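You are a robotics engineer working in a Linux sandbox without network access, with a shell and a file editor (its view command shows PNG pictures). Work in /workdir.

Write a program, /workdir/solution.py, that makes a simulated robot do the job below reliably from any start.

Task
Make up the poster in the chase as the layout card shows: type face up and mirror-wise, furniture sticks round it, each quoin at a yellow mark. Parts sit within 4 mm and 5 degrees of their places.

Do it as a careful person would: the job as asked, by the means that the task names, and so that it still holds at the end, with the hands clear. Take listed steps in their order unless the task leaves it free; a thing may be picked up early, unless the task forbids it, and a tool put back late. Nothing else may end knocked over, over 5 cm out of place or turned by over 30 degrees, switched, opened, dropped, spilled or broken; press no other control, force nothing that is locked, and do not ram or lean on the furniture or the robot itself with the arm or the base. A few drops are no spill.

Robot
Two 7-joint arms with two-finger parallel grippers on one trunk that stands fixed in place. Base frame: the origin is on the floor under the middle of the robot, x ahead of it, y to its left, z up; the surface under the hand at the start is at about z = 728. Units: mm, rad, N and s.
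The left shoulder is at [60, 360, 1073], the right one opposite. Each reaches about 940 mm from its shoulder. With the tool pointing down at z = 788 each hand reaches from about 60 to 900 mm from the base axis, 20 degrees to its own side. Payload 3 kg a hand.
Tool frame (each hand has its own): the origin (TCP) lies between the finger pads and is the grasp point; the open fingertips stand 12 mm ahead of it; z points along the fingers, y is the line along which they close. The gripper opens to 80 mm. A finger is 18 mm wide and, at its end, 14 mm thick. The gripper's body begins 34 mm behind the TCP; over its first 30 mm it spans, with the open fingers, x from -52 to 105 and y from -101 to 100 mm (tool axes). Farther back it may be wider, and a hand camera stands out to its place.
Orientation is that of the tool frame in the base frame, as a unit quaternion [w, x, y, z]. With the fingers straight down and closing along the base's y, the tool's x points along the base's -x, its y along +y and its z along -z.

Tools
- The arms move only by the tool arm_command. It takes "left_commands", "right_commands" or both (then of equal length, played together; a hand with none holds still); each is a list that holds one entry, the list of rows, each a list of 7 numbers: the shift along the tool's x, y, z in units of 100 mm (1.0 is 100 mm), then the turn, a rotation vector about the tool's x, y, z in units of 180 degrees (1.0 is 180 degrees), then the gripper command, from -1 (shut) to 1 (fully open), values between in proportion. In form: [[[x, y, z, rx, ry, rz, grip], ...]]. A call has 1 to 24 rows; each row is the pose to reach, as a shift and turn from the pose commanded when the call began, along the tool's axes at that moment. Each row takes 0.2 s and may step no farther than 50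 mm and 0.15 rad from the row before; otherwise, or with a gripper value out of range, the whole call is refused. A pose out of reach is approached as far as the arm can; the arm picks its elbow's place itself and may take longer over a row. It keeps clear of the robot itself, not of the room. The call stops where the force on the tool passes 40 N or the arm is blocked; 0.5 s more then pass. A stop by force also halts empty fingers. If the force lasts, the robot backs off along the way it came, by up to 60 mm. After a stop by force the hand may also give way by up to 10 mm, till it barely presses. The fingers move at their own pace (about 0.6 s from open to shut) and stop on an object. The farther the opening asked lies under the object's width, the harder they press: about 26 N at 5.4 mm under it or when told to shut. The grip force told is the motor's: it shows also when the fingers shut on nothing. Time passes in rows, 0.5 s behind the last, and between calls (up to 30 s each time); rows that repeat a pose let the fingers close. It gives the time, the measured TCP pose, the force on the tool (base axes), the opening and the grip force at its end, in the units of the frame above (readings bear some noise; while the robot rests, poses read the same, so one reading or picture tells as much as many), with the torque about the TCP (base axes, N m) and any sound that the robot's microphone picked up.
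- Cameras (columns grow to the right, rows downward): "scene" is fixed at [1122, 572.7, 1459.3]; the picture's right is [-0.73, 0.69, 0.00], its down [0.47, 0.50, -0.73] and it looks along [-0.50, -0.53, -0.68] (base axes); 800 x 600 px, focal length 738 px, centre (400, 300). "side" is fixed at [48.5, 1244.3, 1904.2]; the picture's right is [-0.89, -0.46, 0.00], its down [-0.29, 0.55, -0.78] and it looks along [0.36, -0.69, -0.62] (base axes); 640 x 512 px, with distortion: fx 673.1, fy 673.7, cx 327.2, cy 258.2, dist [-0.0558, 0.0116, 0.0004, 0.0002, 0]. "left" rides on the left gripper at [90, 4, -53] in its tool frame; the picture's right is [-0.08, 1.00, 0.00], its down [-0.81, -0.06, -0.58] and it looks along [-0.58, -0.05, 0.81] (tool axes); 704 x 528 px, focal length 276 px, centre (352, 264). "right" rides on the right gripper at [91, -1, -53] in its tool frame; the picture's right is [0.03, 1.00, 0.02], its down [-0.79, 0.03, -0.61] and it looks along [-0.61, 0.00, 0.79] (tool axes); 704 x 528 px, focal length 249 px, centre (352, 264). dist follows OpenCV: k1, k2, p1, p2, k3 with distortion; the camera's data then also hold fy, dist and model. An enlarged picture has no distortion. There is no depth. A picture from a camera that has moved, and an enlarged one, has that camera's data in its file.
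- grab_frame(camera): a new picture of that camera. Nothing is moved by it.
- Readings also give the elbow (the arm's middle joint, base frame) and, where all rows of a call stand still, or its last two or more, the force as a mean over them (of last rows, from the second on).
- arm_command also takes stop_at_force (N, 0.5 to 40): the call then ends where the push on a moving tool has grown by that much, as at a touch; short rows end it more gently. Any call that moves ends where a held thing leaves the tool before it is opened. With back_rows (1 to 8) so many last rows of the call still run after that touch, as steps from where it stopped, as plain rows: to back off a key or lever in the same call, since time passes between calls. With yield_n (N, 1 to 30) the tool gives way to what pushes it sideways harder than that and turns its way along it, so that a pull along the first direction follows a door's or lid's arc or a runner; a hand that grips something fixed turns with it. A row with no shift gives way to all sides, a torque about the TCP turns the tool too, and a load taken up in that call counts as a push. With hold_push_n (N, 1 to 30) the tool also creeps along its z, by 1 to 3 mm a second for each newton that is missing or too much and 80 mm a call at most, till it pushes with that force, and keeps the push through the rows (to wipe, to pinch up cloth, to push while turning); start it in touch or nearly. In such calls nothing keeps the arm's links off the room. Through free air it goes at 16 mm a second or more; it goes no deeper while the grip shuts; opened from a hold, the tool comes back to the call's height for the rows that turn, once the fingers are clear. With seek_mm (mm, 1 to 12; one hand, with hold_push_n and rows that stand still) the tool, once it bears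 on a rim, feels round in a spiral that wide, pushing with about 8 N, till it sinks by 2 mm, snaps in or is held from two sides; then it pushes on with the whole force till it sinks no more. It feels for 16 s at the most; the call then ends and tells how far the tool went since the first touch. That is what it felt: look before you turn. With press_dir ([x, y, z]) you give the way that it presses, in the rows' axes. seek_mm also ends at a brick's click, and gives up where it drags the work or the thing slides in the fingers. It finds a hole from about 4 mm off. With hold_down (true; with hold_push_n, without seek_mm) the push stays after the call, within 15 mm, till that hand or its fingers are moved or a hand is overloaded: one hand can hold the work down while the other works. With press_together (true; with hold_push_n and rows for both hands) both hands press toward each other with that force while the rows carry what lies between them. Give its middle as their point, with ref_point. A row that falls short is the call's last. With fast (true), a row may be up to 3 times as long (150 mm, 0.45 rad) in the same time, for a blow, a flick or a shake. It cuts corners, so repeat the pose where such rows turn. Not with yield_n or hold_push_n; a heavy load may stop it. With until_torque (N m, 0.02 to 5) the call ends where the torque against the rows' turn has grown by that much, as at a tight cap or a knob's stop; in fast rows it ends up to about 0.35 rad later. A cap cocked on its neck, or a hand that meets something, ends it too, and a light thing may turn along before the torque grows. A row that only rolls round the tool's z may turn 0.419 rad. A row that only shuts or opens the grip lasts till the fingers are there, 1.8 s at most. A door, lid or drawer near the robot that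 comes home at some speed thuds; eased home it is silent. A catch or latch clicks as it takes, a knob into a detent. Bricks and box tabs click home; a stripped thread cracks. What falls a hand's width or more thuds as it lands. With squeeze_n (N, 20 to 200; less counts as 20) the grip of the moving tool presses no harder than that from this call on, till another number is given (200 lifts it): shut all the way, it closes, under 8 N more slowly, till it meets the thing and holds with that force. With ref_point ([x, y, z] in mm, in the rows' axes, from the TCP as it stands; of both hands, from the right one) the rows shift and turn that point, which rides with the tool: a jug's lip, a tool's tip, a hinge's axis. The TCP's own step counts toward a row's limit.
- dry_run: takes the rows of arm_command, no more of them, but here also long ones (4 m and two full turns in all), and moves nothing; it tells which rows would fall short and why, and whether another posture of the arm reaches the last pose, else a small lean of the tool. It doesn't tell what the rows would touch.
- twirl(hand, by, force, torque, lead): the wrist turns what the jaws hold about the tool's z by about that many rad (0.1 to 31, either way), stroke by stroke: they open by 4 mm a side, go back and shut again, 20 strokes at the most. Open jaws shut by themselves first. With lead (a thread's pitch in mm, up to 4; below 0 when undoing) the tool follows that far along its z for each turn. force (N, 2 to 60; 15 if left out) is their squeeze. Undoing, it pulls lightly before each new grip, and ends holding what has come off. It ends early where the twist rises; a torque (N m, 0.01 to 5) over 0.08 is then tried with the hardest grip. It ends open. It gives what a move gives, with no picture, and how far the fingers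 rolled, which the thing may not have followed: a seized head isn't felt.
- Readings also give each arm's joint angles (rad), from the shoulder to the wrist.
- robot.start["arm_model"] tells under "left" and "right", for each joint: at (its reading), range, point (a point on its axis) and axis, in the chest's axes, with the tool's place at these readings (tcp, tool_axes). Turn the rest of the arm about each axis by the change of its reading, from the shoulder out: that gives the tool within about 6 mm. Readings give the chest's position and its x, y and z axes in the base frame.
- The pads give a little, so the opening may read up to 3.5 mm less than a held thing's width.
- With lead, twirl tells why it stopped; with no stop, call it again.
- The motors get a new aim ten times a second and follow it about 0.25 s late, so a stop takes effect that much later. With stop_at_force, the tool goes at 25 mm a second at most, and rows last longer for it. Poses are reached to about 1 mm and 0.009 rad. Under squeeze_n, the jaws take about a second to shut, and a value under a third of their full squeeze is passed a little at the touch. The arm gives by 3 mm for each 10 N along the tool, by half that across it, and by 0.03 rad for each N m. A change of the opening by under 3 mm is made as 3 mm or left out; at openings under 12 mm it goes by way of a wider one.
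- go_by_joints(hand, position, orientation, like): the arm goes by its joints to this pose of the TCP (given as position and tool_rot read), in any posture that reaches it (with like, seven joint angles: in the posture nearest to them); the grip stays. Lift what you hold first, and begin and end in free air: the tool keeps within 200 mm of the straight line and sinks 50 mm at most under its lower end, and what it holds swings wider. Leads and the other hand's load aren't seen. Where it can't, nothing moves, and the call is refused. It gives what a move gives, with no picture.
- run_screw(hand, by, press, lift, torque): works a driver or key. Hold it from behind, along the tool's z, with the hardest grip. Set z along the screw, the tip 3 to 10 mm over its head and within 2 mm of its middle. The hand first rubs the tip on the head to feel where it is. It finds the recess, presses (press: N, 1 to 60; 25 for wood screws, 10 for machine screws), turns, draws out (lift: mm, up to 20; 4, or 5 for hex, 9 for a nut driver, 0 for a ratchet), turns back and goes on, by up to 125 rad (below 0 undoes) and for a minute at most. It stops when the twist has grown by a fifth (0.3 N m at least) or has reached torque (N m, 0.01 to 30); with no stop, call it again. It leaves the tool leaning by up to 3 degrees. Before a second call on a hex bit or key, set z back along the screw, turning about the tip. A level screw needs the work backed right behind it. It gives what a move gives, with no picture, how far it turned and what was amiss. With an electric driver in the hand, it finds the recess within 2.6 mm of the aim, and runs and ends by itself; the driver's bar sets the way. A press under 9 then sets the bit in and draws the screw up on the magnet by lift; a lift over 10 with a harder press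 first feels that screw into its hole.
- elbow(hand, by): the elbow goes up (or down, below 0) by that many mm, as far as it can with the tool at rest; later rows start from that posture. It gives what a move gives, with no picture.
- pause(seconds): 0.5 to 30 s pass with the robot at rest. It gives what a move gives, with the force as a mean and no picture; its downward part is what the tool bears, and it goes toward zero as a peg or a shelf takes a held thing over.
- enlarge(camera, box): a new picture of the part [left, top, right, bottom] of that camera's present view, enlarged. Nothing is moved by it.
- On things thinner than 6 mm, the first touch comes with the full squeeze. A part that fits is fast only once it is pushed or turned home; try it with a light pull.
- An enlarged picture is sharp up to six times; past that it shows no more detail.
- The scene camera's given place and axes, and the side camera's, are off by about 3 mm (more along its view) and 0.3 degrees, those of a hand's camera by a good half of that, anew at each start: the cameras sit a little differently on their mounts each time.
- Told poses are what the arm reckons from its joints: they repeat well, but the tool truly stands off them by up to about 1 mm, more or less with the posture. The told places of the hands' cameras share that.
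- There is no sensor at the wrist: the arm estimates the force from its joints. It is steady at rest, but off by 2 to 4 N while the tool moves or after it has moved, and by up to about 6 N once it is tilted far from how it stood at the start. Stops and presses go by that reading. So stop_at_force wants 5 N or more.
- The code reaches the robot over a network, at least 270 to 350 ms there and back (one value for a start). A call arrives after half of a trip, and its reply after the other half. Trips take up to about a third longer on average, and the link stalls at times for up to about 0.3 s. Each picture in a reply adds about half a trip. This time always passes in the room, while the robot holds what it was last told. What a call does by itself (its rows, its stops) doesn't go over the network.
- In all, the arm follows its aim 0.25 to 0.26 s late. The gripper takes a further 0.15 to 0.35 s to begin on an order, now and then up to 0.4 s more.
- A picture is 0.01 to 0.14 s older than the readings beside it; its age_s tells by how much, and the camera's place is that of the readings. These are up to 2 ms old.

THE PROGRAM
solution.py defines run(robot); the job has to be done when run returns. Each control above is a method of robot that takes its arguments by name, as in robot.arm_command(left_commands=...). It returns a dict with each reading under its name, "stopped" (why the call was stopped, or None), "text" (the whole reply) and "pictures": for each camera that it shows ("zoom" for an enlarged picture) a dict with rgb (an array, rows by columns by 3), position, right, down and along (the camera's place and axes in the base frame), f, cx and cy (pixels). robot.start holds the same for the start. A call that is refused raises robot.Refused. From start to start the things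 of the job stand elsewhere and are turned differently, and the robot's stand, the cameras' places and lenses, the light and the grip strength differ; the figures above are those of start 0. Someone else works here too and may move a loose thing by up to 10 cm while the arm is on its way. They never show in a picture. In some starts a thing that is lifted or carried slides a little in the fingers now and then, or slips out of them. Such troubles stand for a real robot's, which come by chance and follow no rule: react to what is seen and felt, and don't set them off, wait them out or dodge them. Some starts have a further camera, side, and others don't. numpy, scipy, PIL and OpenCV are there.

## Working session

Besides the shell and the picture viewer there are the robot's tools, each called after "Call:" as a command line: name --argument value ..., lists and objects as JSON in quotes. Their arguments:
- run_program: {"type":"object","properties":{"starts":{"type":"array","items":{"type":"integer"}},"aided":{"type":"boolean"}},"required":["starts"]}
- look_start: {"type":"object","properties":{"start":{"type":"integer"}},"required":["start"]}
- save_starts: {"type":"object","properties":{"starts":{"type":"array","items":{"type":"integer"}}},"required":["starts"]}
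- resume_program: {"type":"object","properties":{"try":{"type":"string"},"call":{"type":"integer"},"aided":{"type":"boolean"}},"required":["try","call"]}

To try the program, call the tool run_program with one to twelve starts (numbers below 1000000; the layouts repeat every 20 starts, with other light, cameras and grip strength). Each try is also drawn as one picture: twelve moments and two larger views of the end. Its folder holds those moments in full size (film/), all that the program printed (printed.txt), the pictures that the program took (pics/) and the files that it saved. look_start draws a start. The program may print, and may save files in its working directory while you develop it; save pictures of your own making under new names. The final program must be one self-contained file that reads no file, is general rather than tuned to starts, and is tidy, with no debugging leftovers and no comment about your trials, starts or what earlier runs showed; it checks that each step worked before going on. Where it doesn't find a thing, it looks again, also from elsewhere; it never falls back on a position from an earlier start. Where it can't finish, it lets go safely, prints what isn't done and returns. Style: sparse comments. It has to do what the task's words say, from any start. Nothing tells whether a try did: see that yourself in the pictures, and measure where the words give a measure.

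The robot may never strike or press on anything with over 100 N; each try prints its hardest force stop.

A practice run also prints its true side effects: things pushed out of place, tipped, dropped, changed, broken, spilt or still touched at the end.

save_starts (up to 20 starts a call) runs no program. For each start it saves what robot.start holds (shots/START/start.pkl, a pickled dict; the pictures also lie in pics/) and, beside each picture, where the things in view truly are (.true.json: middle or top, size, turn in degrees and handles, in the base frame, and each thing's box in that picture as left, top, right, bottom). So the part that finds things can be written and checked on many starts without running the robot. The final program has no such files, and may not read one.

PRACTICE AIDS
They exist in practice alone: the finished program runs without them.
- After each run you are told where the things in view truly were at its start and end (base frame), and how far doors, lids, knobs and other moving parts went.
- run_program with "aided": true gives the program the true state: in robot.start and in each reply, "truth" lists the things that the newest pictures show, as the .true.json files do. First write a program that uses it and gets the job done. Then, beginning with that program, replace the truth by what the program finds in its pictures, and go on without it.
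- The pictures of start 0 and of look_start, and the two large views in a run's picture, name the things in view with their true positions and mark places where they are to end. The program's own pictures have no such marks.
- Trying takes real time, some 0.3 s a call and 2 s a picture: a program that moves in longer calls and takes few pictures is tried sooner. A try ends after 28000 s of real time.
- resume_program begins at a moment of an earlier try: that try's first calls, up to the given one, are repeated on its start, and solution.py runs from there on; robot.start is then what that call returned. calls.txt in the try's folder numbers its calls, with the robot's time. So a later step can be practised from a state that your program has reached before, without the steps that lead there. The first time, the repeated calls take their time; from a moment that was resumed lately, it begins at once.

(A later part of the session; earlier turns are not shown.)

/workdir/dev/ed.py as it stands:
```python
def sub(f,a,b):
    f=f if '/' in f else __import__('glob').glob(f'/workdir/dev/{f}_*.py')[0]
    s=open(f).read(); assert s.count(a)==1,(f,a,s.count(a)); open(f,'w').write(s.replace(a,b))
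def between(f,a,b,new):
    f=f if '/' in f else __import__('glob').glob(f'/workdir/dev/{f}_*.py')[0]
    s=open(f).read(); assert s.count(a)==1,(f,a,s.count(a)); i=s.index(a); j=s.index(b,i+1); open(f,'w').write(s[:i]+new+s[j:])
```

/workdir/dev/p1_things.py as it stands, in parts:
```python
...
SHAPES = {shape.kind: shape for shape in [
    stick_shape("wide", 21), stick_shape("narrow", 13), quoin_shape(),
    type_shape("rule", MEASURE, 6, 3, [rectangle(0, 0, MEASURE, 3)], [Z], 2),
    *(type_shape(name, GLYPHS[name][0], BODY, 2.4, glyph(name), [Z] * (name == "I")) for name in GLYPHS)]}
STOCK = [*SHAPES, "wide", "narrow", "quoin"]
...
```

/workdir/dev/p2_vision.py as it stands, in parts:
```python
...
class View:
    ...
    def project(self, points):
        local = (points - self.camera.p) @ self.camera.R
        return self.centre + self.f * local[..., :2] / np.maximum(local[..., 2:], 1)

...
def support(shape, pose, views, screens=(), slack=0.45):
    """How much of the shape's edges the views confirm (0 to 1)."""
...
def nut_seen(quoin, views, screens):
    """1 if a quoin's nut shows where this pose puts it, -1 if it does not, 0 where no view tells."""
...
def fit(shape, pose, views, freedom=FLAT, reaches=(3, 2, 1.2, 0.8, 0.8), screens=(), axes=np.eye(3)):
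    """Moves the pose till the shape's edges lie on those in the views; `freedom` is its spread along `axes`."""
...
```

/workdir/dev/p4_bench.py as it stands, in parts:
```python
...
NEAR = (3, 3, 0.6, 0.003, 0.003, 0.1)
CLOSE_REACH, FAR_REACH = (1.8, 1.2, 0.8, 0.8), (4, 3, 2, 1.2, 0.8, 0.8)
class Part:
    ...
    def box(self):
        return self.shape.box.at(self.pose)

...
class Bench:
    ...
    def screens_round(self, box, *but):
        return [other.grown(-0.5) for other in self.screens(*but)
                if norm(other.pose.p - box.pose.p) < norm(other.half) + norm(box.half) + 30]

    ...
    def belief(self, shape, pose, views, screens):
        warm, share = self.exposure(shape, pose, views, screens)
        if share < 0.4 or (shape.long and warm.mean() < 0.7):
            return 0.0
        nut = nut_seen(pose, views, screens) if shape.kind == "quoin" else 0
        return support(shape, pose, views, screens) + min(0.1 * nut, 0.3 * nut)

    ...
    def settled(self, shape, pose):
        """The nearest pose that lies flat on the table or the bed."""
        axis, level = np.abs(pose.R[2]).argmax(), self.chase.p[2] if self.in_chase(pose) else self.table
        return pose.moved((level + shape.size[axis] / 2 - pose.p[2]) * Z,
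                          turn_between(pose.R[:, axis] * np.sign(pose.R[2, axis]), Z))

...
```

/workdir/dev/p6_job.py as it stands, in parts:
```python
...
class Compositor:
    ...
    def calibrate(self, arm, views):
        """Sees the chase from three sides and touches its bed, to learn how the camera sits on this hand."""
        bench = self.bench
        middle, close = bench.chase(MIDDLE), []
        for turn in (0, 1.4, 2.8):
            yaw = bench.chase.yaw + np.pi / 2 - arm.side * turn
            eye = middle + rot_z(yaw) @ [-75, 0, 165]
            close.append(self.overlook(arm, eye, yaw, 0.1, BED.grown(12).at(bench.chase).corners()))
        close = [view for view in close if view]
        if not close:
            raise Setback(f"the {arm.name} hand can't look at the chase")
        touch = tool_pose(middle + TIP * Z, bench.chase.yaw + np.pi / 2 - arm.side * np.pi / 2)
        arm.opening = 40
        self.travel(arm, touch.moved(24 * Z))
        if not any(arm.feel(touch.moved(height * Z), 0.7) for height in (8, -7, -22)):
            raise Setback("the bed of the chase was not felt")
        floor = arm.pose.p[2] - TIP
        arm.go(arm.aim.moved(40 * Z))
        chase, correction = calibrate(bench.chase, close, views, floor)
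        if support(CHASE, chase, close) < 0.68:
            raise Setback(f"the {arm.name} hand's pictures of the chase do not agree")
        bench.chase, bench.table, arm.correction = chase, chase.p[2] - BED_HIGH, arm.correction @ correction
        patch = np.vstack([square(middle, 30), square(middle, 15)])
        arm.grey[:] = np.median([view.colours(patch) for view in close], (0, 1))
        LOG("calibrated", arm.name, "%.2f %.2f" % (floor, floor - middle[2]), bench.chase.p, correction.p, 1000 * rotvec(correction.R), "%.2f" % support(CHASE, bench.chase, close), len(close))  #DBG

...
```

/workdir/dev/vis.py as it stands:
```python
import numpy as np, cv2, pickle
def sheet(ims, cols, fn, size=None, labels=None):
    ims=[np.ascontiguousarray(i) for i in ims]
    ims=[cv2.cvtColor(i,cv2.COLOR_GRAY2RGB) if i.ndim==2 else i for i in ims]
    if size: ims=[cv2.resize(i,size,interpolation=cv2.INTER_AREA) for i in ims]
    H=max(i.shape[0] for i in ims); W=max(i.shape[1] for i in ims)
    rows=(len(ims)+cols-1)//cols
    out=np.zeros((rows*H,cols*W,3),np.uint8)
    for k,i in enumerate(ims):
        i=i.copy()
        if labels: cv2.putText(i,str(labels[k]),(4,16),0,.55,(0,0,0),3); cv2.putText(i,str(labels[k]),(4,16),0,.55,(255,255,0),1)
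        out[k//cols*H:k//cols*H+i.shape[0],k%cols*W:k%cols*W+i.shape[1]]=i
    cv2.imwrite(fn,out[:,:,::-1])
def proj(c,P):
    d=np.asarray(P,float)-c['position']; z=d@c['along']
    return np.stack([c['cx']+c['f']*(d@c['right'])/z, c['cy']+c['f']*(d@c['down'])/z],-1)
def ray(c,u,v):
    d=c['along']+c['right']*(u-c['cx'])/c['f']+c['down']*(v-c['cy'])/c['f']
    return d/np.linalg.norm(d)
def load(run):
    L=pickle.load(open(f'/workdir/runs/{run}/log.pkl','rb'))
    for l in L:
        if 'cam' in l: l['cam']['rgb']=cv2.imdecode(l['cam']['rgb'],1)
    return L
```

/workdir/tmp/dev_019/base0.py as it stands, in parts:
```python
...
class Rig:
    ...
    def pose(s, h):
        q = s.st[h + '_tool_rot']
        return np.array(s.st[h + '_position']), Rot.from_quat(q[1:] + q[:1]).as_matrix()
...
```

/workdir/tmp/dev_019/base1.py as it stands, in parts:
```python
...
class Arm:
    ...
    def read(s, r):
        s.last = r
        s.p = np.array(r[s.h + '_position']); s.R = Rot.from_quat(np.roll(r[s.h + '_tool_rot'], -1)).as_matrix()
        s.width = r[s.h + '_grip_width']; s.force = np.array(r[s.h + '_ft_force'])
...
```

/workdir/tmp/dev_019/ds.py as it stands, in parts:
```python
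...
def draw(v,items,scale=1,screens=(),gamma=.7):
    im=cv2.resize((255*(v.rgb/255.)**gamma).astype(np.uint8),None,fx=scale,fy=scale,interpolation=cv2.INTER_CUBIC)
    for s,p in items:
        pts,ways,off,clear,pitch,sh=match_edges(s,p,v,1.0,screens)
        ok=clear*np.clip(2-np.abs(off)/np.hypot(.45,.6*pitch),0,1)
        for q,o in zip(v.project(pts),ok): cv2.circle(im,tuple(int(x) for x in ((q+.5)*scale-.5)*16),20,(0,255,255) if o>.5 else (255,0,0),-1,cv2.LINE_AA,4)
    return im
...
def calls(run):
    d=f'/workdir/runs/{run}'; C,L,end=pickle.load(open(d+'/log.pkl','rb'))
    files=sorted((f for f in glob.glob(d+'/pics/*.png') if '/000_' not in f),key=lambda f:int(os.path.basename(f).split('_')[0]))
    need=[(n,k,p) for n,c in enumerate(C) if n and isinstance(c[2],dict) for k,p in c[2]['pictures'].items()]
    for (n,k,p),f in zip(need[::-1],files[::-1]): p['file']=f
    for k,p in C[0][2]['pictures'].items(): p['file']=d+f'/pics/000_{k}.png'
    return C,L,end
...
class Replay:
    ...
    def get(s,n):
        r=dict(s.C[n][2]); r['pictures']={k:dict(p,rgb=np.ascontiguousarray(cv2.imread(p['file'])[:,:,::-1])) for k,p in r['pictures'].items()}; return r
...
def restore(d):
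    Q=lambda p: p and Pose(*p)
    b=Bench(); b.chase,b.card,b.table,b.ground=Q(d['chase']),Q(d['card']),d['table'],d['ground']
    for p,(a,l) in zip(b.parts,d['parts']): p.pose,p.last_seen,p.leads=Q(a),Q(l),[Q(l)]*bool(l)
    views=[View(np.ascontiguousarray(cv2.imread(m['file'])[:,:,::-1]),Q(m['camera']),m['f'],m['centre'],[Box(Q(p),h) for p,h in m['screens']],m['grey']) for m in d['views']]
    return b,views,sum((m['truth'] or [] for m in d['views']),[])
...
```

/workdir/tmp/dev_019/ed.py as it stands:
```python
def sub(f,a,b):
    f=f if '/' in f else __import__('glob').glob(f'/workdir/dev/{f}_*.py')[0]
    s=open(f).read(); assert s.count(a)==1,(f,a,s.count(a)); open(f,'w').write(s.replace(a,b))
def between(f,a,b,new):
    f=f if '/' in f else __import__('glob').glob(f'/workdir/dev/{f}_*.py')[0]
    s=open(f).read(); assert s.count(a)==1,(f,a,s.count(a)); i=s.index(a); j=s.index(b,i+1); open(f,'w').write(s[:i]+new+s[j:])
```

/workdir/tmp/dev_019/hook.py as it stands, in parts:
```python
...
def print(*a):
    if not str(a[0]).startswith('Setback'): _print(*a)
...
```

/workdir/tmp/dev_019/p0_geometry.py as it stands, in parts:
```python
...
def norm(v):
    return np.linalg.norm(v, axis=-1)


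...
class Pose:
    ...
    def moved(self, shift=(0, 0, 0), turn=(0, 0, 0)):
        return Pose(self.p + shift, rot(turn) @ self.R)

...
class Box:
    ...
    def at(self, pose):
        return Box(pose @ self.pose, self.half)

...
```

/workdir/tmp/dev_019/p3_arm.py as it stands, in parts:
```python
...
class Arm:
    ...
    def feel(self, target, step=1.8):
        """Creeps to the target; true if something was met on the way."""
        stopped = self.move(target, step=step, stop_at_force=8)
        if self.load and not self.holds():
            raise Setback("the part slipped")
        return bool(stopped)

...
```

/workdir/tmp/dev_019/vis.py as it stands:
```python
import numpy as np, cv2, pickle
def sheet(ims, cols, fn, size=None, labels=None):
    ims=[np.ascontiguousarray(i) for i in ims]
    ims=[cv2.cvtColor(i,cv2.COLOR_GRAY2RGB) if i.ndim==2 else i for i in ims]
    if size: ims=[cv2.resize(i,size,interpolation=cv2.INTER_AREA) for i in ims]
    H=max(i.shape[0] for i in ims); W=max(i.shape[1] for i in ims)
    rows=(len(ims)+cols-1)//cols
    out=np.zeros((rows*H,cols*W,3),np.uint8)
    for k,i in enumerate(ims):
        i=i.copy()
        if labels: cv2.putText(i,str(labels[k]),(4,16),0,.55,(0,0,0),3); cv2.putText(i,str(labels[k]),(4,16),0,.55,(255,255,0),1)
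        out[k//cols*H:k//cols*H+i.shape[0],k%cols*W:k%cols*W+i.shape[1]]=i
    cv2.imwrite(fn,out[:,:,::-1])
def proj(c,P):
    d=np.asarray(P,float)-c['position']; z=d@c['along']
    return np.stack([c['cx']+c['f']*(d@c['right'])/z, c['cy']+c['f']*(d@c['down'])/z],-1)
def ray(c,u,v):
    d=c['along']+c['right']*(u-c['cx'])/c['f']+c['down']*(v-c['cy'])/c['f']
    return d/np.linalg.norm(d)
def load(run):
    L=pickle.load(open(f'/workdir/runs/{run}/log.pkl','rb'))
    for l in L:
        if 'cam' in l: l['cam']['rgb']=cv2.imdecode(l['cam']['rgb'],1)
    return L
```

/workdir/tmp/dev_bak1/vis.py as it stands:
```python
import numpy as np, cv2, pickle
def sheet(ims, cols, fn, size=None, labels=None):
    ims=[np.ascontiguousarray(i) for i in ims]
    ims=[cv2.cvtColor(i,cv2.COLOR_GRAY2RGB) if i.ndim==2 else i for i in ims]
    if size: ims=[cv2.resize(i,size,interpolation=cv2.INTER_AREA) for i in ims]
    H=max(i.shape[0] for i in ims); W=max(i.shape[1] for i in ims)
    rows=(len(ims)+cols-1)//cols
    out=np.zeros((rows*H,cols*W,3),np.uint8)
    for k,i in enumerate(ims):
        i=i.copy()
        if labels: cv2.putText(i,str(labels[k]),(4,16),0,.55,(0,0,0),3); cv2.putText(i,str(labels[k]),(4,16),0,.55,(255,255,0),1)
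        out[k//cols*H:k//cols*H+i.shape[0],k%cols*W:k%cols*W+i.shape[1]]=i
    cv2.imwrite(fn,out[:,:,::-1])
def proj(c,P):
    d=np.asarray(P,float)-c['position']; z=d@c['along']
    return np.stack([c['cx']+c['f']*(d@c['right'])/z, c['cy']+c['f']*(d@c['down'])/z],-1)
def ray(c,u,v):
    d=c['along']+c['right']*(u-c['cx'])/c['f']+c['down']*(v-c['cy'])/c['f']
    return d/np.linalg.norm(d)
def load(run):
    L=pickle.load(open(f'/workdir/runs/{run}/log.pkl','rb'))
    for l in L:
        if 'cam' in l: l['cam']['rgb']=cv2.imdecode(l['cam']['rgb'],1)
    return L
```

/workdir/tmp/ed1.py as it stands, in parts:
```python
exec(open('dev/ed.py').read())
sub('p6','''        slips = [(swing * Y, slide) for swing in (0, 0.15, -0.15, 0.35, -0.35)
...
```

```bash
cd /workdir && cat > tmp/a1.py <<'E'
exec(open('dev/ds.py').read())
C,L,e=calls('033_start119')
for n in (30,31,40,41,42,43):
    c=C[n]; print(n,c[0],{k:(np.array(v).shape if 'comm' in k else v) for k,v in c[1].items()})
    if n in (31,42): print(c[2]['text'][:1500])
    else: print([ (k,c[2][k]) for k in ('time','left_position','left_ft_force')])
import collections
for run in sorted(glob.glob('runs/0[23]*/log.pkl')):
    C,L,e=pickle.load(open(run,'rb'))
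    for n,c in enumerate(C):
        if isinstance(c[2],dict) and c[2].get('stopped') and 'limit' in c[2]['stopped']: print(run,n,c[2]['stopped'][:100])
E
python3 tmp/a1.py
```

```text
30 arm_command {'right_commands': (1, 23, 7), 'stop_at_force': 8}
[('time', 59.2), ('left_position', [620.0, 489.8, 999.7]), ('left_ft_force', [-1.6, -1.2, -3.4])]
31 arm_command {'right_commands': (1, 22, 7), 'stop_at_force': 8}
time: 62.8
left_position: [620.0, 489.7, 999.6]
left_tool_rot: [0.0, 0.002, 1.0, -0.001]
left_ft_force: [-1.5, -1.4, -3.4]
left_torque: [0.25, -0.35, -0.07]
left_grip_width: 80.1
left_grasp_force: 0.2
left_joint angles: [-0.096, 0.157, -0.136, 2.061, 0.03, 0.923, -0.251]
left_elbow: [189.1, 383.9, 1371.8]
right_position: [564.5, 2.9, 753.5]
right_tool_rot: [0.0, 0.856, -0.517, 0.0]
right_ft_force: [0.8, -0.2, 2.1]
right_torque: [0.05, 0.15, 0.0]
right_grip_width: 40.0
right_grasp_force: 0.1
right_joint angles: [0.211, 0.794, 0.41, 1.871, -0.538, 0.588, -1.087]
right_elbow: [325.0, -269.1, 1241.2]
right joints allow a turn about the tool's z of: [4.014, -2.793]
chest position: [0.1, 0.0, 1073.0]
chest axes: [[1.0, 0.0, 0.0], [0.0, 1.0, 0.0], [0.0, 0.0, 1.0]]
stopped in row 14 (right hand): the force on the tool changed by as much as was asked; the commanded pose now lies on the row's line, as far along as the tool got
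40 arm_command {'left_commands': (1, 14, 7)}
[('time', 87.0), ('left_position', [558.3, 3.7, 778.0]), ('left_ft_force', [-1.5, -2.0, -2.0])]
41 arm_command {'left_commands': (1, 23, 7), 'stop_at_force': 8}
[('time', 92.4), ('left_position', [558.6, 3.7, 761.7]), ('left_ft_force', [-2.0, -0.8, -2.7])]
42 arm_command {'left_commands': (1, 22, 7), 'stop_at_force': 8}
time: 96.0
left_position: [558.4, 3.8, 753.2]
left_tool_rot: [0.0, 0.52, 0.854, 0.001]
left_ft_force: [-2.4, -0.8, -1.2]
left_torque: [0.03, -0.29, -0.13]
left_grip_width: 40.0
left_grasp_force: 0.1
left_joint angles: [0.358, 0.737, 0.253, 1.92, -0.347, 0.529, -0.244]
left_elbow: [307.1, 246.0, 1252.9]
right_position: [617.0, -490.5, 1000.1]
right_tool_rot: [0.0, 0.001, 1.0, 0.002]
right_ft_force: [0.1, 1.7, 1.5]
right_torque: [-0.17, 0.16, 0.04]
right_grip_width: 40.0
right_grasp_force: 0.1
right_joint angles: [-0.312, 0.15, 0.084, 2.07, -0.01, 0.923, -0.222]
right_elbow: [184.0, -392.9, 1373.0]
left joints allow a turn about the tool's z of: [3.84, -3.142]
chest position: [0.1, 0.0, 1073.0]
chest axes: [[1.0, 0.0, 0.0], [0.0, 1.0, 0.0], [0.0, 0.0, 1.0]]
stops so far: 1, the hardest at 40 N
stopped in row 14 (left hand): the force on the tool passed its limit at 40 N (the readings are from after the stop); the commanded pose is now the measured one
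43 arm_command {'left_commands': (1, 2, 7)}
[('time', 97.3), ('left_position', [558.7, 3.8, 793.3]), ('left_ft_force', [1.1, -1.6, -2.0])]
runs/021_start76/log.pkl 42 stopped in row 4 (left hand): the force on the tool passed its limit at 40 N (the readings are from 
runs/022_start64/log.pkl 864 stopped in row 7 (right hand): the force on the tool passed its limit at 53 N (the readings are from
runs/022_start65/log.pkl 810 stopped in row 14 (right hand): the force on the tool passed its limit at 40 N (the readings are fro
runs/023_start64/log.pkl 188 stopped in row 9 (right hand): the force on the tool passed its limit at 48 N (the readings are from
runs/023_start64/log.pkl 292 stopped in row 9 (left hand): the force on the tool passed its limit at 50 N (the readings are from 
runs/023_start64/log.pkl 416 stopped in row 9 (left hand): the force on the tool passed its limit at 84 N (the readings are from 
runs/023_start64/log.pkl 489 stopped in row 9 (right hand): the force on the tool passed its limit at 48 N (the readings are from
runs/023_start64/log.pkl 614 stopped in row 9 (left hand): the force on the tool passed its limit at 56 N (the readings are from 
runs/023_start64/log.pkl 771 stopped in row 9 (right hand): the force on the tool passed its limit at 55 N (the readings are from
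runs/023_start64/log.pkl 850 stopped in row 9 (left hand): the force on the tool passed its limit at 53 N (the readings are from 
runs/023_start64/log.pkl 935 stopped in row 9 (left hand): the force on the tool passed its limit at 42 N (the readings are from 
runs/023_start64/log.pkl 1045 stopped in row 7 (left hand): the force on the tool passed its limit at 47 N (the readings are from 
runs/023_start64/log.pkl 1161 stopped in row 8 (left hand): the force on the tool passed its limit at 40 N (the readings are from 
runs/023_start64/log.pkl 1265 stopped in row 9 (left hand): the force on the tool passed its limit at 47 N (the readings are from 
runs/023_start65/log.pkl 186 stopped in row 9 (right hand): the force on the tool passed its limit at 50 N (the readings are from
runs/023_start65/log.pkl 402 stopped in row 7 (right hand): the force on the tool passed its limit at 48 N (the readings are from
runs/023_start65/log.pkl 562 stopped in row 9 (right hand): the force on the tool passed its limit at 53 N (the readings are from
runs/023_start65/log.pkl 730 stopped in row 9 (left hand): the force on the tool passed its limit at 60 N (the readings are from 
runs/023_start65/log.pkl 994 stopped in row 9 (right hand): the force on the tool passed its limit at 41 N (the readings are from
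runs/023_start65/log.pkl 1159 stopped in row 9 (left hand): the force on the tool passed its limit at 52 N (the readings are from 
runs/023_start78/log.pkl 198 stopped in row 9 (right hand): the force on the tool passed its limit at 50 N (the readings are from
runs/023_start78/log.pkl 439 stopped in row 7 (left hand): the force on the tool passed its limit at 40 N (the readings are from 
runs/023_start78/log.pkl 588 stopped in row 9 (left hand): the force on the tool passed its limit at 48 N (the readings are from 
runs/023_start78/log.pkl 823 stopped in row 7 (right hand): the force on the tool passed its limit at 41 N (the readings are from
runs/023_start78/log.pkl 880 stopped in row 4 (left hand): the force on the tool passed its limit at 40 N (the readings are from 
runs/023_start78/log.pkl 959 stopped in row 7 (left hand): the force on the tool passed its limit at 42 N (the readings are from 
runs/033_start119/log.pkl 42 stopped in row 14 (left hand): the force on the tool passed its limit at 40 N (the readings are from
```

```bash
cd /workdir && python3 - <<'E'
exec(open('dev/ed.py').read())
sub('p6','''        if not any(arm.feel(touch.moved(height * Z), 0.7) for height in (8, -7, -22)):''','''        if not arm.feel(touch.moved(-22 * Z), 0.4):''')
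E
cat > tmp/q2.py <<'E'
exec(open('dev/ds.py').read())
LOG=lambda *a,**k:0
out=[]
for st in (2215,105,113,106,119,26610):
    run=f'033_start{st}'; C,L,e=calls(run)
    S=pickle.load(open(f'runs/{run}/samples.pkl','rb'))
    for i,d in enumerate(S):
        for m in d['views']:
            m['file']=C[m['n']][2]['pictures']['zoom']['file']; m['truth']=C[m['n']][2].get('truth')
        d['run']=run; d['i']=i; out.append(d)
        qs=[p[0] for p,k in zip(d['parts'],STOCK) if k=='quoin']
        print(len(out)-1,st,d['what'],[m['n'] for m in d['views']],*[q and (q[0].round().astype(int).tolist(),q[1][2].round().astype(int).tolist()) for q in qs])
pickle.dump(out,open('tmp/q2.pkl','wb'))
E
python3 tmp/q2.py
```

```text
0 2215 close [420] ([438, 2, 733], [0, 1, 0]) ([402, 108, 733], [0, 0, 1])
1 2215 round [423, 425, 427] ([438, 2, 733], [0, 1, 0]) ([402, 108, 733], [0, 0, 1])
2 2215 close [444] ([438, 2, 733], [0, 1, 0]) ([422, 119, 732], [0, 1, 0])
3 2215 round [447, 449, 451] ([438, 2, 733], [0, 1, 0]) ([422, 119, 732], [0, 1, 0])
4 2215 close [473] ([438, 2, 733], [0, 1, 0]) ([421, 179, 732], [0, 0, -1])
5 2215 round [476, 478, 480] ([438, 2, 733], [0, 1, 0]) ([421, 179, 732], [0, 0, -1])
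6 2215 close [499] ([438, 2, 733], [0, 1, 0]) ([420, 243, 732], [0, 1, 0])
7 2215 round [501, 503, 505] ([438, 2, 733], [0, 1, 0]) ([420, 243, 732], [0, 1, 0])
8 2215 sweep [507, 509, 511, 513] ([438, 2, 733], [0, 1, 0]) ([420, 243, 732], [0, 1, 0])
9 2215 sweep [516, 518, 520, 522] ([438, 2, 733], [0, 1, 0]) ([420, 243, 732], [0, 1, 0])
10 2215 close [541] ([558, 117, 738], [0, 1, 0]) ([420, 243, 732], [0, 1, 0])
11 2215 round [543, 545, 547] ([558, 117, 738], [0, 1, 0]) ([420, 243, 732], [0, 1, 0])
12 2215 round [549, 551, 553] ([558, 117, 738], [0, 1, 0]) ([420, 243, 732], [0, 1, 0])
13 105 close [376] ([479, 358, 738], [0, -1, 0]) ([563, 172, 740], [0, 0, 1])
14 105 round [379, 381, 383] ([479, 358, 738], [0, -1, 0]) ([563, 172, 740], [0, 0, 1])
15 105 close [401] ([479, 358, 738], [0, -1, 0]) ([558, 181, 738], [0, 1, 0])
16 105 round [405, 407, 409] ([479, 358, 738], [0, -1, 0]) ([558, 181, 738], [0, 1, 0])
17 105 close [425] ([479, 298, 738], [0, 0, -1]) ([558, 181, 738], [0, 1, 0])
18 105 round [428, 430, 432] ([479, 298, 738], [0, 0, -1]) ([558, 181, 738], [0, 1, 0])
19 105 close [459] ([480, 239, 738], [0, 1, 0]) None
20 105 round [462, 464, 466] ([480, 239, 738], [0, 1, 0]) ([500, 160, 795], [0, 0, -1])
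21 105 sweep [470, 472, 474, 476] ([480, 239, 738], [0, 1, 0]) ([500, 160, 795], [0, 0, -1])
22 105 sweep [479, 481, 483, 485] ([480, 239, 738], [0, 1, 0]) ([500, 160, 795], [0, 0, -1])
23 105 close [503] ([536, -20, 744], [0, 1, 0]) ([500, 160, 795], [0, 0, -1])
24 105 round [505, 507, 509] ([536, -20, 744], [0, 1, 0]) ([500, 160, 795], [0, 0, -1])
25 105 round [511, 513, 515] ([536, -20, 744], [0, 1, 0]) ([500, 160, 795], [0, 0, -1])
26 113 close [345] ([483, -20, 737], [0, -1, 0]) ([518, 182, 737], [0, 0, 1])
27 113 round [347, 349, 351] ([483, -20, 737], [0, -1, 0]) ([518, 182, 737], [0, 0, 1])
28 113 close [367] ([483, -20, 737], [0, -1, 0]) ([521, 197, 737], [0, -1, 0])
29 113 round [370, 372, 374] ([483, -20, 737], [0, -1, 0]) ([521, 197, 737], [0, -1, 0])
30 113 close [392] ([519, 21, 737], [0, 0, -1]) ([521, 197, 737], [0, -1, 0])
31 113 round [395, 397, 399] ([519, 21, 737], [0, 0, -1]) ([521, 197, 737], [0, -1, 0])
32 113 close [416] ([519, 21, 737], [0, 0, -1]) ([498, 139, 737], [0, 0, -1])
33 113 round [419, 421, 423] ([519, 21, 737], [0, 0, -1]) ([498, 139, 737], [0, 0, -1])
34 113 close [440] ([541, -42, 737], [0, -1, 0]) ([498, 139, 737], [0, 0, -1])
35 113 round [442, 444, 446] ([541, -42, 737], [0, -1, 0]) ([498, 139, 737], [0, 0, -1])
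36 113 close [463] ([541, -42, 737], [0, -1, 0]) ([499, 79, 737], [0, 1, 0])
37 113 round [466, 468, 470] ([541, -42, 737], [0, -1, 0]) ([499, 79, 737], [0, 1, 0])
38 113 sweep [472, 474, 476, 478] ([541, -42, 737], [0, -1, 0]) ([499, 79, 737], [0, 1, 0])
39 113 sweep [481, 483, 485, 487] ([541, -42, 737], [0, -1, 0]) ([499, 79, 737], [0, 1, 0])
40 113 close [508] ([623, 29, 743], [0, -1, 0]) ([499, 79, 737], [0, 1, 0])
41 113 round [510, 512, 514] ([623, 29, 743], [0, -1, 0]) ([499, 79, 737], [0, 1, 0])
42 113 round [516, 518, 520] ([623, 29, 743], [0, -1, 0]) ([499, 79, 737], [0, 1, 0])
43 113 close [547] ([622, 29, 743], [0, -1, 0]) ([694, -44, 743], [0, 1, 0])
44 113 round [549, 551, 553] ([622, 29, 743], [0, -1, 0]) ([694, -44, 743], [0, 1, 0])
45 113 round [555, 557, 559] ([622, 29, 743], [0, -1, 0]) ([694, -44, 743], [0, 1, 0])
46 106 close [376] ([419, -38, 728], [0, -1, 0]) ([437, 347, 728], [0, 0, 1])
47 106 round [379, 381, 383] ([419, -38, 728], [0, -1, 0]) ([437, 347, 728], [0, 0, 1])
48 106 close [401] ([419, -38, 728], [0, -1, 0]) ([438, 319, 728], [0, -1, 0])
49 106 round [404, 406, 408] ([419, -38, 728], [0, -1, 0]) ([438, 319, 728], [0, -1, 0])
50 106 close [425] ([419, 21, 728], [0, 0, -1]) ([438, 319, 728], [0, -1, 0])
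51 106 round [428, 430, 432] ([419, 21, 728], [0, 0, -1]) ([438, 319, 728], [0, -1, 0])
52 106 close [450] ([419, 21, 728], [0, 0, -1]) ([438, 259, 728], [0, 0, -1])
53 106 round [453, 455, 457] ([419, 21, 728], [0, 0, -1]) ([438, 259, 728], [0, 0, -1])
54 106 close [473] ([420, 79, 728], [0, 1, 0]) ([438, 259, 728], [0, 0, -1])
55 106 round [475, 477, 479] ([420, 79, 728], [0, 1, 0]) ([438, 259, 728], [0, 0, -1])
56 106 close [496] ([420, 79, 728], [0, 1, 0]) ([417, 199, 728], [0, 1, 0])
57 106 round [499, 501, 503] ([420, 79, 728], [0, 1, 0]) ([417, 199, 728], [0, 1, 0])
58 106 sweep [505, 507, 509, 511] ([420, 79, 728], [0, 1, 0]) ([417, 199, 728], [0, 1, 0])
59 106 sweep [514, 516, 518, 520] ([420, 79, 728], [0, 1, 0]) ([417, 199, 728], [0, 1, 0])
60 119 close [370] ([460, 239, 743], [0, 1, 0]) ([756, 122, 743], [0, 0, 1])
61 119 round [373, 375, 377] ([460, 239, 743], [0, 1, 0]) ([756, 122, 743], [0, 0, 1])
62 119 close [393] ([460, 239, 743], [0, 1, 0]) ([721, 123, 742], [0, -1, 0])
63 119 round [395, 397, 399] ([460, 239, 743], [0, 1, 0]) ([721, 123, 742], [0, -1, 0])
64 119 close [417] ([459, 181, 743], [0, 0, -1]) ([721, 123, 742], [0, -1, 0])
65 119 round [419, 421, 423] ([459, 181, 743], [0, 0, -1]) ([721, 123, 742], [0, -1, 0])
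66 119 close [445] ([521, 201, 743], [0, 1, 0]) ([722, 121, 743], [0, -1, 0])
67 119 round [447, 449, 451] ([521, 201, 743], [0, 1, 0]) ([722, 121, 743], [0, -1, 0])
68 119 close [467] ([521, 201, 743], [0, 1, 0]) ([720, 60, 743], [0, -1, 0])
69 119 round [469, 471, 473] ([521, 201, 743], [0, 1, 0]) ([720, 60, 743], [0, -1, 0])
70 119 sweep [475, 477, 479, 481] ([521, 201, 743], [0, 1, 0]) ([720, 60, 743], [0, -1, 0])
71 119 sweep [484, 486, 488, 490] ([521, 201, 743], [0, 1, 0]) ([720, 60, 743], [0, -1, 0])
72 119 close [507] ([502, -21, 749], [0, 1, 0]) ([720, 60, 743], [0, -1, 0])
73 119 round [509, 511, 513] ([502, -21, 749], [0, 1, 0]) ([720, 60, 743], [0, -1, 0])
74 119 round [515, 517, 519] ([502, -21, 749], [0, 1, 0]) ([720, 60, 743], [0, -1, 0])
75 119 close [535] ([500, -21, 749], [0, 1, 0]) ([612, -66, 749], [0, -1, 0])
76 119 round [537, 539, 541] ([500, -21, 749], [0, 1, 0]) ([612, -66, 749], [0, -1, 0])
77 119 round [543, 545, 547] ([500, -21, 749], [0, 1, 0]) ([612, -66, 749], [0, -1, 0])
78 26610 close [370] ([620, 302, 732], [0, 1, 0]) ([417, -67, 732], [0, 0, 1])
79 26610 round [372, 374, 376] ([620, 302, 732], [0, 1, 0]) ([417, -67, 732], [0, 0, 1])
80 26610 close [393] ([620, 302, 732], [0, 1, 0]) ([419, -58, 732], [0, -1, 0])
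81 26610 round [396, 398, 400] ([620, 302, 732], [0, 1, 0]) ([419, -58, 732], [0, -1, 0])
82 26610 close [417] ([580, 265, 733], [0, 0, -1]) ([419, -58, 732], [0, -1, 0])
83 26610 round [419, 421, 423] ([580, 265, 733], [0, 0, -1]) ([419, -58, 732], [0, -1, 0])
84 26610 close [440] ([580, 265, 733], [0, 0, -1]) ([420, 0, 732], [0, 0, -1])
85 26610 round [443, 445, 447] ([580, 265, 733], [0, 0, -1]) ([420, 0, 732], [0, 0, -1])
86 26610 close [465] ([522, 240, 732], [0, 1, 0]) ([420, 0, 732], [0, 0, -1])
87 26610 round [467, 469, 471] ([522, 240, 732], [0, 1, 0]) ([420, 0, 732], [0, 0, -1])
88 26610 close [488] ([522, 240, 732], [0, 1, 0]) ([418, 61, 732], [0, 1, 0])
89 26610 round [491, 493, 495] ([522, 240, 732], [0, 1, 0]) ([418, 61, 732], [0, 1, 0])
90 26610 sweep [498, 500, 502, 504] ([522, 240, 732], [0, 1, 0]) ([418, 61, 732], [0, 1, 0])
91 26610 sweep [507, 509, 511, 513] ([522, 240, 732], [0, 1, 0]) ([418, 61, 732], [0, 1, 0])
92 26610 close [530] ([531, 33, 738], [0, 1, 0]) ([418, 61, 732], [0, 1, 0])
93 26610 round [532, 534, 536] ([531, 33, 738], [0, 1, 0]) ([418, 61, 732], [0, 1, 0])
94 26610 round [538, 540, 542] ([531, 33, 738], [0, 1, 0]) ([418, 61, 732], [0, 1, 0])
95 26610 close [563] ([529, 34, 738], [0, 1, 0]) ([574, -44, 738], [0, 1, 0])
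96 26610 round [565, 567, 569] ([529, 34, 738], [0, 1, 0]) ([574, -44, 738], [0, 1, 0])
97 26610 round [571, 573, 575] ([529, 34, 738], [0, 1, 0]) ([574, -44, 738], [0, 1, 0])
```

```bash
cd /workdir && cat > tmp/q3.py <<'E'
exec(open('dev/ds.py').read())
LOG=lambda *a,**k:0
S=pickle.load(open('tmp/q2.pkl','rb')); Qn=SHAPES['quoin']
items=[]
for i,d in enumerate(S):
    if d['what']=='sweep': continue
    b,vs,_=restore(d)
    for k,q in enumerate(b.parts):
        if q.shape is not Qn or not q.pose or norm((q.pose.p-d['centre'])[:2])>(75 if d['what']=='round' else 20) or q.pose.p[2]>b.table+30: continue
        st=b.settled(Qn,q.pose); q.pose=None; scr=b.screens_round(Qn.box.at(st))
        r=[fit(Qn,st.moved(st.R[:,0]*a+np.cross(Z,st.R[:,0])*c),vs,NEAR,CLOSE_REACH,scr) for a in (-3,0,3) for c in (-9,-6,-3,0,3,6,9)]
        p=max(r,key=lambda p:support(Qn,p,vs,scr)); q.pose=p
        items.append((i,k,(p.p,p.R)))
        print(len(items)-1,i,d['what'],p.R[2].round(),(p.p-st.p).round(1),'%.2f'%b.belief(Qn,p,vs,scr),[round(support(Qn,p,[v],scr),2) for v in vs],nut_seen(p,vs,scr))
pickle.dump(items,open('tmp/q3.pkl','wb'))
E
python3 tmp/q3.py | sed 's/np.float64//g'
```

```text
0 0 close [ 0.  1. -0.] [ 7.4 -4.5 -0.2] 0.95 [(0.85)] 1.0
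1 1 round [-0.  1. -0.] [ 6.8 -4.2  0.3] 0.68 [(0.72), (0.59), (0.65)] 0
2 2 close [-0.  1. -0.] [-0.  -0.2 -0.2] 0.82 [(0.82)] 0
3 3 round [0. 1. 0.] [-0.3  0.6  0.3] 0.71 [(0.74), (0.58), (0.76)] 0
4 4 close [-0. -0. -1.] [-0.  -0.  -0.3] 0.92 [(0.92)] 0
5 5 round [ 0. -0. -1.] [-0.2  0.4  0.5] 0.72 [(0.75), (0.66), (0.69)] 0
6 6 close [-0.  1.  0.] [-0.1  0.8 -0.3] 0.78 [(0.78)] 0
7 7 round [-0.  1.  0.] [-0.6  2.4  0.1] 0.70 [(0.52), (0.59), (0.63)] 1.0
8 10 close [-0.  1. -0.] [-0. -0.  0.] 0.88 [(0.88)] 0
9 11 round [ 0.  1. -0.] [ 0.3 -0.2 -0.2] 0.68 [(0.64), (0.73), (0.61)] 0
10 12 round [ 0.  1. -0.] [ 0.  -0.2 -0. ] 0.62 [(0.51), (0.84), (0.55)] 0
11 13 close [ 0. -1. -0.] [ 0.  -0.  -0.3] 0.90 [(0.9)] 0
12 14 round [-0. -1.  0.] [-0.   0.4  0.7] 0.77 [(0.65), (0.65), (0.65)] 1.0
13 15 close [-0.  1.  0.] [-0.   0.  -0.4] 0.76 [(0.76)] 0
14 16 round [ 0.  1. -0.] [ 2.7 -0.6 -0.1] 0.61 [(0.48), (0.5), (0.52)] 1.0
15 17 close [ 0.  0. -1.] [-0.  -0.  -0.2] 0.91 [(0.91)] 0
16 18 round [-0.  0. -1.] [0.4 0.7 1.2] 0.72 [(0.67), (0.74), (0.69)] 0
17 19 close [0. 1. 0.] [ 0.  -0.  -0.2] 0.89 [(0.89)] 0
18 20 round [0. 1. 0.] [-0.1  0.2  0.9] 0.64 [(0.56), (0.68), (0.66)] 0
19 23 close [ 0.  1. -0.] [-0. -0.  0.] 0.84 [(0.84)] 0
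20 24 round [-0.  1. -0.] [0.2 0.  0.4] 0.71 [(0.6), (0.73), (0.71)] 0
21 25 round [-0.  1. -0.] [0.2 0.  0.2] 0.68 [(0.58), (0.74), (0.67)] 0
22 26 close [ 0. -1.  0.] [ 0.   0.  -0.5] 0.89 [(0.89)] 0
23 27 round [-0. -1. -0.] [-0.8  0.1  0.2] 0.67 [(0.7), (0.64), (0.61)] 0
24 28 close [ 0. -1. -0.] [ 0.  -0.  -0.1] 0.90 [(0.9)] 0
25 29 round [-0. -1. -0.] [ 0.5  0.4 -0.4] 0.77 [(0.51), (0.76), (0.72)] 1.0
26 30 close [ 0.  0. -1.] [-0.  -0.  -0.3] 0.93 [(0.93)] 0
27 31 round [-0.  0. -1.] [ 0.2 -0.3  0.7] 0.66 [(0.72), (0.69), (0.55)] 0
28 32 close [ 0.  0. -1.] [-0.  -0.  -0.4] 0.69 [(0.69)] 0
29 33 round [ 0. -0. -1.] [0.5 0.1 0.8] 0.70 [(0.69), (0.63), (0.74)] 0
30 34 close [-0. -1.  0.] [ 0.  -0.  -0.3] 0.90 [(0.9)] 0
31 35 round [ 0. -1.  0.] [ 0.4  0.5 -0.4] 0.77 [(0.69), (0.82), (0.49)] 1.0
32 36 close [ 0.  1. -0.] [ 0.  -0.  -0.5] 0.81 [(0.81)] 0
33 37 round [0. 1. 0.] [ 0.3  0.7 -0.1] 0.71 [(0.61), (0.72), (0.71)] 0
34 40 close [ 0. -1.  0.] [0.  0.  0.1] 0.84 [(0.84)] 0
35 41 round [ 0. -1. -0.] [ 0.7 -0.2  0.3] 0.69 [(0.63), (0.69), (0.64)] 0
36 42 round [-0. -1.  0.] [ 0.3 -0.1  0.2] 0.67 [(0.63), (0.8), (0.52)] 0
37 43 close [0. 1. 0.] [ 0.  -0.   0.3] 0.82 [(0.82)] 0
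38 44 round [-0.  1. -0.] [0.1 0.1 0.4] 0.66 [(0.68), (0.63), (0.63)] 0
39 45 round [0. 1. 0.] [-0.  -0.3 -0.1] 0.63 [(0.71), (0.47), (0.76)] 0
40 46 close [ 0. -1.  0.] [-0.8  1.4 -0.2] 0.59 [(0.59)] 0
41 47 round [-0. -1.  0.] [-0.5 -0.3  0.5] 0.61 [(0.57), (0.45), (0.49)] 1.0
42 48 close [ 0. -1.  0.] [-1.8 -1.  -0.3] 0.77 [(0.77)] 0
43 49 round [ 0. -1. -0.] [-0.5  0.4 -0.2] 0.75 [(0.67), (0.71), (0.55)] 1.0
44 50 close [-0.  0. -1.] [-0.   0.  -0.3] 0.91 [(0.91)] 0
45 51 round [-0. -0. -1.] [-0.2 -0.7  1.2] 0.65 [(0.81), (0.68), (0.41)] 0
46 52 close [ 0.  0. -1.] [-0.  -0.  -0.3] 0.92 [(0.92)] 0
47 53 round [ 0. -0. -1.] [0.1 1.  0.7] 0.76 [(0.62), (0.86), (0.76)] 0
48 54 close [-0.  1.  0.] [ 0.   9.3 -0.1] 0.75 [(0.75)] 0
49 55 round [-0.  1.  0.] [-0.4  9.3  0.1] 0.73 [(0.68), (0.67), (0.52)] 1.0
50 56 close [ 0.  1. -0.] [-0.   0.  -0.4] 0.80 [(0.8)] 0
51 57 round [ 0.  1. -0.] [0.3 0.2 0.4] 0.65 [(0.61), (0.63), (0.68)] 0
52 60 close [-0.  1. -0.] [ 0.  -0.  -0.3] 0.89 [(0.89)] 0
53 61 round [-0.  1. -0.] [0.2 0.6 0.8] 0.86 [(0.75), (0.71), (0.78)] 1.0
54 62 close [ 0. -1.  0.] [ 0.   0.1 -0.4] 0.67 [(0.67)] 0
55 63 round [-0. -1.  0.] [ 0.2 -0.6  0.8] 0.78 [(0.59), (0.56), (0.86)] 1.0
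56 64 close [-0. -0. -1.] [-0.   0.  -0.3] 0.87 [(0.87)] 0
57 65 round [ 0.  0. -1.] [ 0.4 -0.4  0.9] 0.76 [(0.72), (0.75), (0.76)] 0
58 66 close [0. 1. 0.] [ 0.   0.  -0.3] 0.89 [(0.89)] 0
59 67 round [-0.  1.  0.] [-0.2 -0.1  0.3] 0.68 [(0.82), (0.43), (0.77)] 0
60 68 close [-0. -1. -0.] [ 0.  -0.   0.2] 0.95 [(0.85)] 1.0
61 69 round [ 0. -1. -0.] [1.1 0.  0.3] 0.92 [(0.78), (0.72), (0.85)] 1.0
62 72 close [ 0.  1. -0.] [-0. -0.  0.] 0.84 [(0.84)] 0
63 73 round [-0.  1. -0.] [ 0.6 -0.1  0. ] 0.78 [(0.7), (0.85), (0.77)] 0
64 74 round [0. 1. 0.] [ 0.4 -0.1 -0.2] 0.63 [(0.67), (0.53), (0.68)] 0
65 75 close [ 0. -1. -0.] [ 0.  -0.1  0.3] 0.83 [(0.83)] 0
66 76 round [ 0. -1.  0.] [-0.4  0.3  0.6] 0.76 [(0.79), (0.61), (0.78)] 0
67 77 round [ 0. -1.  0.] [-0.3  0.   0.3] 0.74 [(0.8), (0.58), (0.76)] 0
68 78 close [-0.  1.  0.] [-0.   0.  -0.4] 0.74 [(0.74)] 0
69 79 round [-0.  1. -0.] [ 0.1 -0.8  0.3] 0.73 [(0.57), (0.67), (0.61)] 1.0
70 80 close [-0. -1.  0.] [-0.   0.  -0.5] 0.76 [(0.76)] 0
71 81 round [-0. -1. -0.] [ 0.5 -2.3  0.9] 0.78 [(0.75), (0.65), (0.61)] 1.0
72 82 close [-0. -0. -1.] [-0.1  0.8  0.2] 0.88 [(0.88)] 0
73 83 round [ 0.  0. -1.] [-0.3  0.9  0.7] 0.75 [(0.84), (0.68), (0.7)] 0
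74 84 close [-0.  0. -1.] [ 0.  -0.  -0.3] 0.93 [(0.93)] 0
75 85 round [-0. -0. -1.] [ 0.4 -0.8  0.9] 0.75 [(0.73), (0.69), (0.77)] 0
76 86 close [0. 1. 0.] [ 2.8  1.3 -0.1] 0.82 [(0.72)] 1.0
77 87 round [-0.  1. -0.] [2.6 1.5 0.3] 0.75 [(0.58), (0.65), (0.65)] 1.0
78 88 close [-0.  1. -0.] [-0.   0.  -0.5] 0.77 [(0.77)] 0
79 89 round [-0.  1.  0.] [ 1.7 -1.7  0.8] 0.71 [(0.74), (0.5), (0.53)] 1.0
80 92 close [ 0.  1. -0.] [ 0.1  0.  -0.1] 0.84 [(0.84)] 0
81 93 round [-0.  1. -0.] [0.3 0.  0.2] 0.70 [(0.6), (0.63), (0.79)] 0
82 94 round [ 0.  1. -0.] [ 0.5 -0.1 -0.1] 0.66 [(0.49), (0.79), (0.7)] 0
83 95 close [-0.  1.  0.] [0.  0.  0.2] 0.80 [(0.8)] 0
84 96 round [-0.  1. -0.] [0.1 0.1 0.4] 0.72 [(0.63), (0.69), (0.73)] 0
85 97 round [ 0.  1. -0.] [-0.1 -0.2  0.4] 0.64 [(0.53), (0.59), (0.79)] 0
```

```bash
cd /workdir && cat > tmp/q4.py <<'E'
exec(open('dev/ds.py').read())
LOG=lambda *a,**k:0
S=pickle.load(open('tmp/q2.pkl','rb')); Qn=SHAPES['quoin']; I=pickle.load(open('tmp/q3.pkl','rb'))
def case(n):
    i,k,p=I[n]; b,vs,_=restore(S[i]); b.parts[k].pose=None; return b,vs,b.parts[k],Pose(*p),S[i]
def crop(v,s,p,scr=(),plain=False):
    sc=max(1,int(round(320/(80*v.f/norm(v.camera.p-p.p)))))
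    im=draw(v,[] if plain else [(s,p)],sc,scr); u=(v.project(p.p)*sc).astype(int); im=np.pad(im,((400,400),(400,400),(0,0)))
    u=np.clip(u,-200,np.array(im.shape[1::-1])-600)
    return im[u[1]+290:u[1]+510,u[0]+275:u[0]+525]
if __name__=='__main__' and len(sys.argv)>1:
    rows=[]
    for n in map(int,sys.argv[1:]):
        b,vs,q,p,d=case(n); scr=b.screens_round(Qn.box.at(p))
        rows.append(np.hstack([crop(v,Qn,p,scr,pl) for pl in (1,0) for v in vs])); print(n,[round(norm(v.camera.p-p.p)/v.f,2) for v in vs])
    cv2.imwrite('tmp/q4.png',np.vstack(rows)[:,:,::-1])
E
python3 tmp/q4.py 3 10 14 41 45
```

```text
3 [np.float64(0.65), np.float64(0.67), np.float64(0.62)]
10 [np.float64(0.76), np.float64(0.7), np.float64(0.78)]
14 [np.float64(0.83), np.float64(0.7), np.float64(0.78)]
41 [np.float64(0.8), np.float64(0.71), np.float64(0.73)]
45 [np.float64(0.67), np.float64(0.67), np.float64(0.69)]
```

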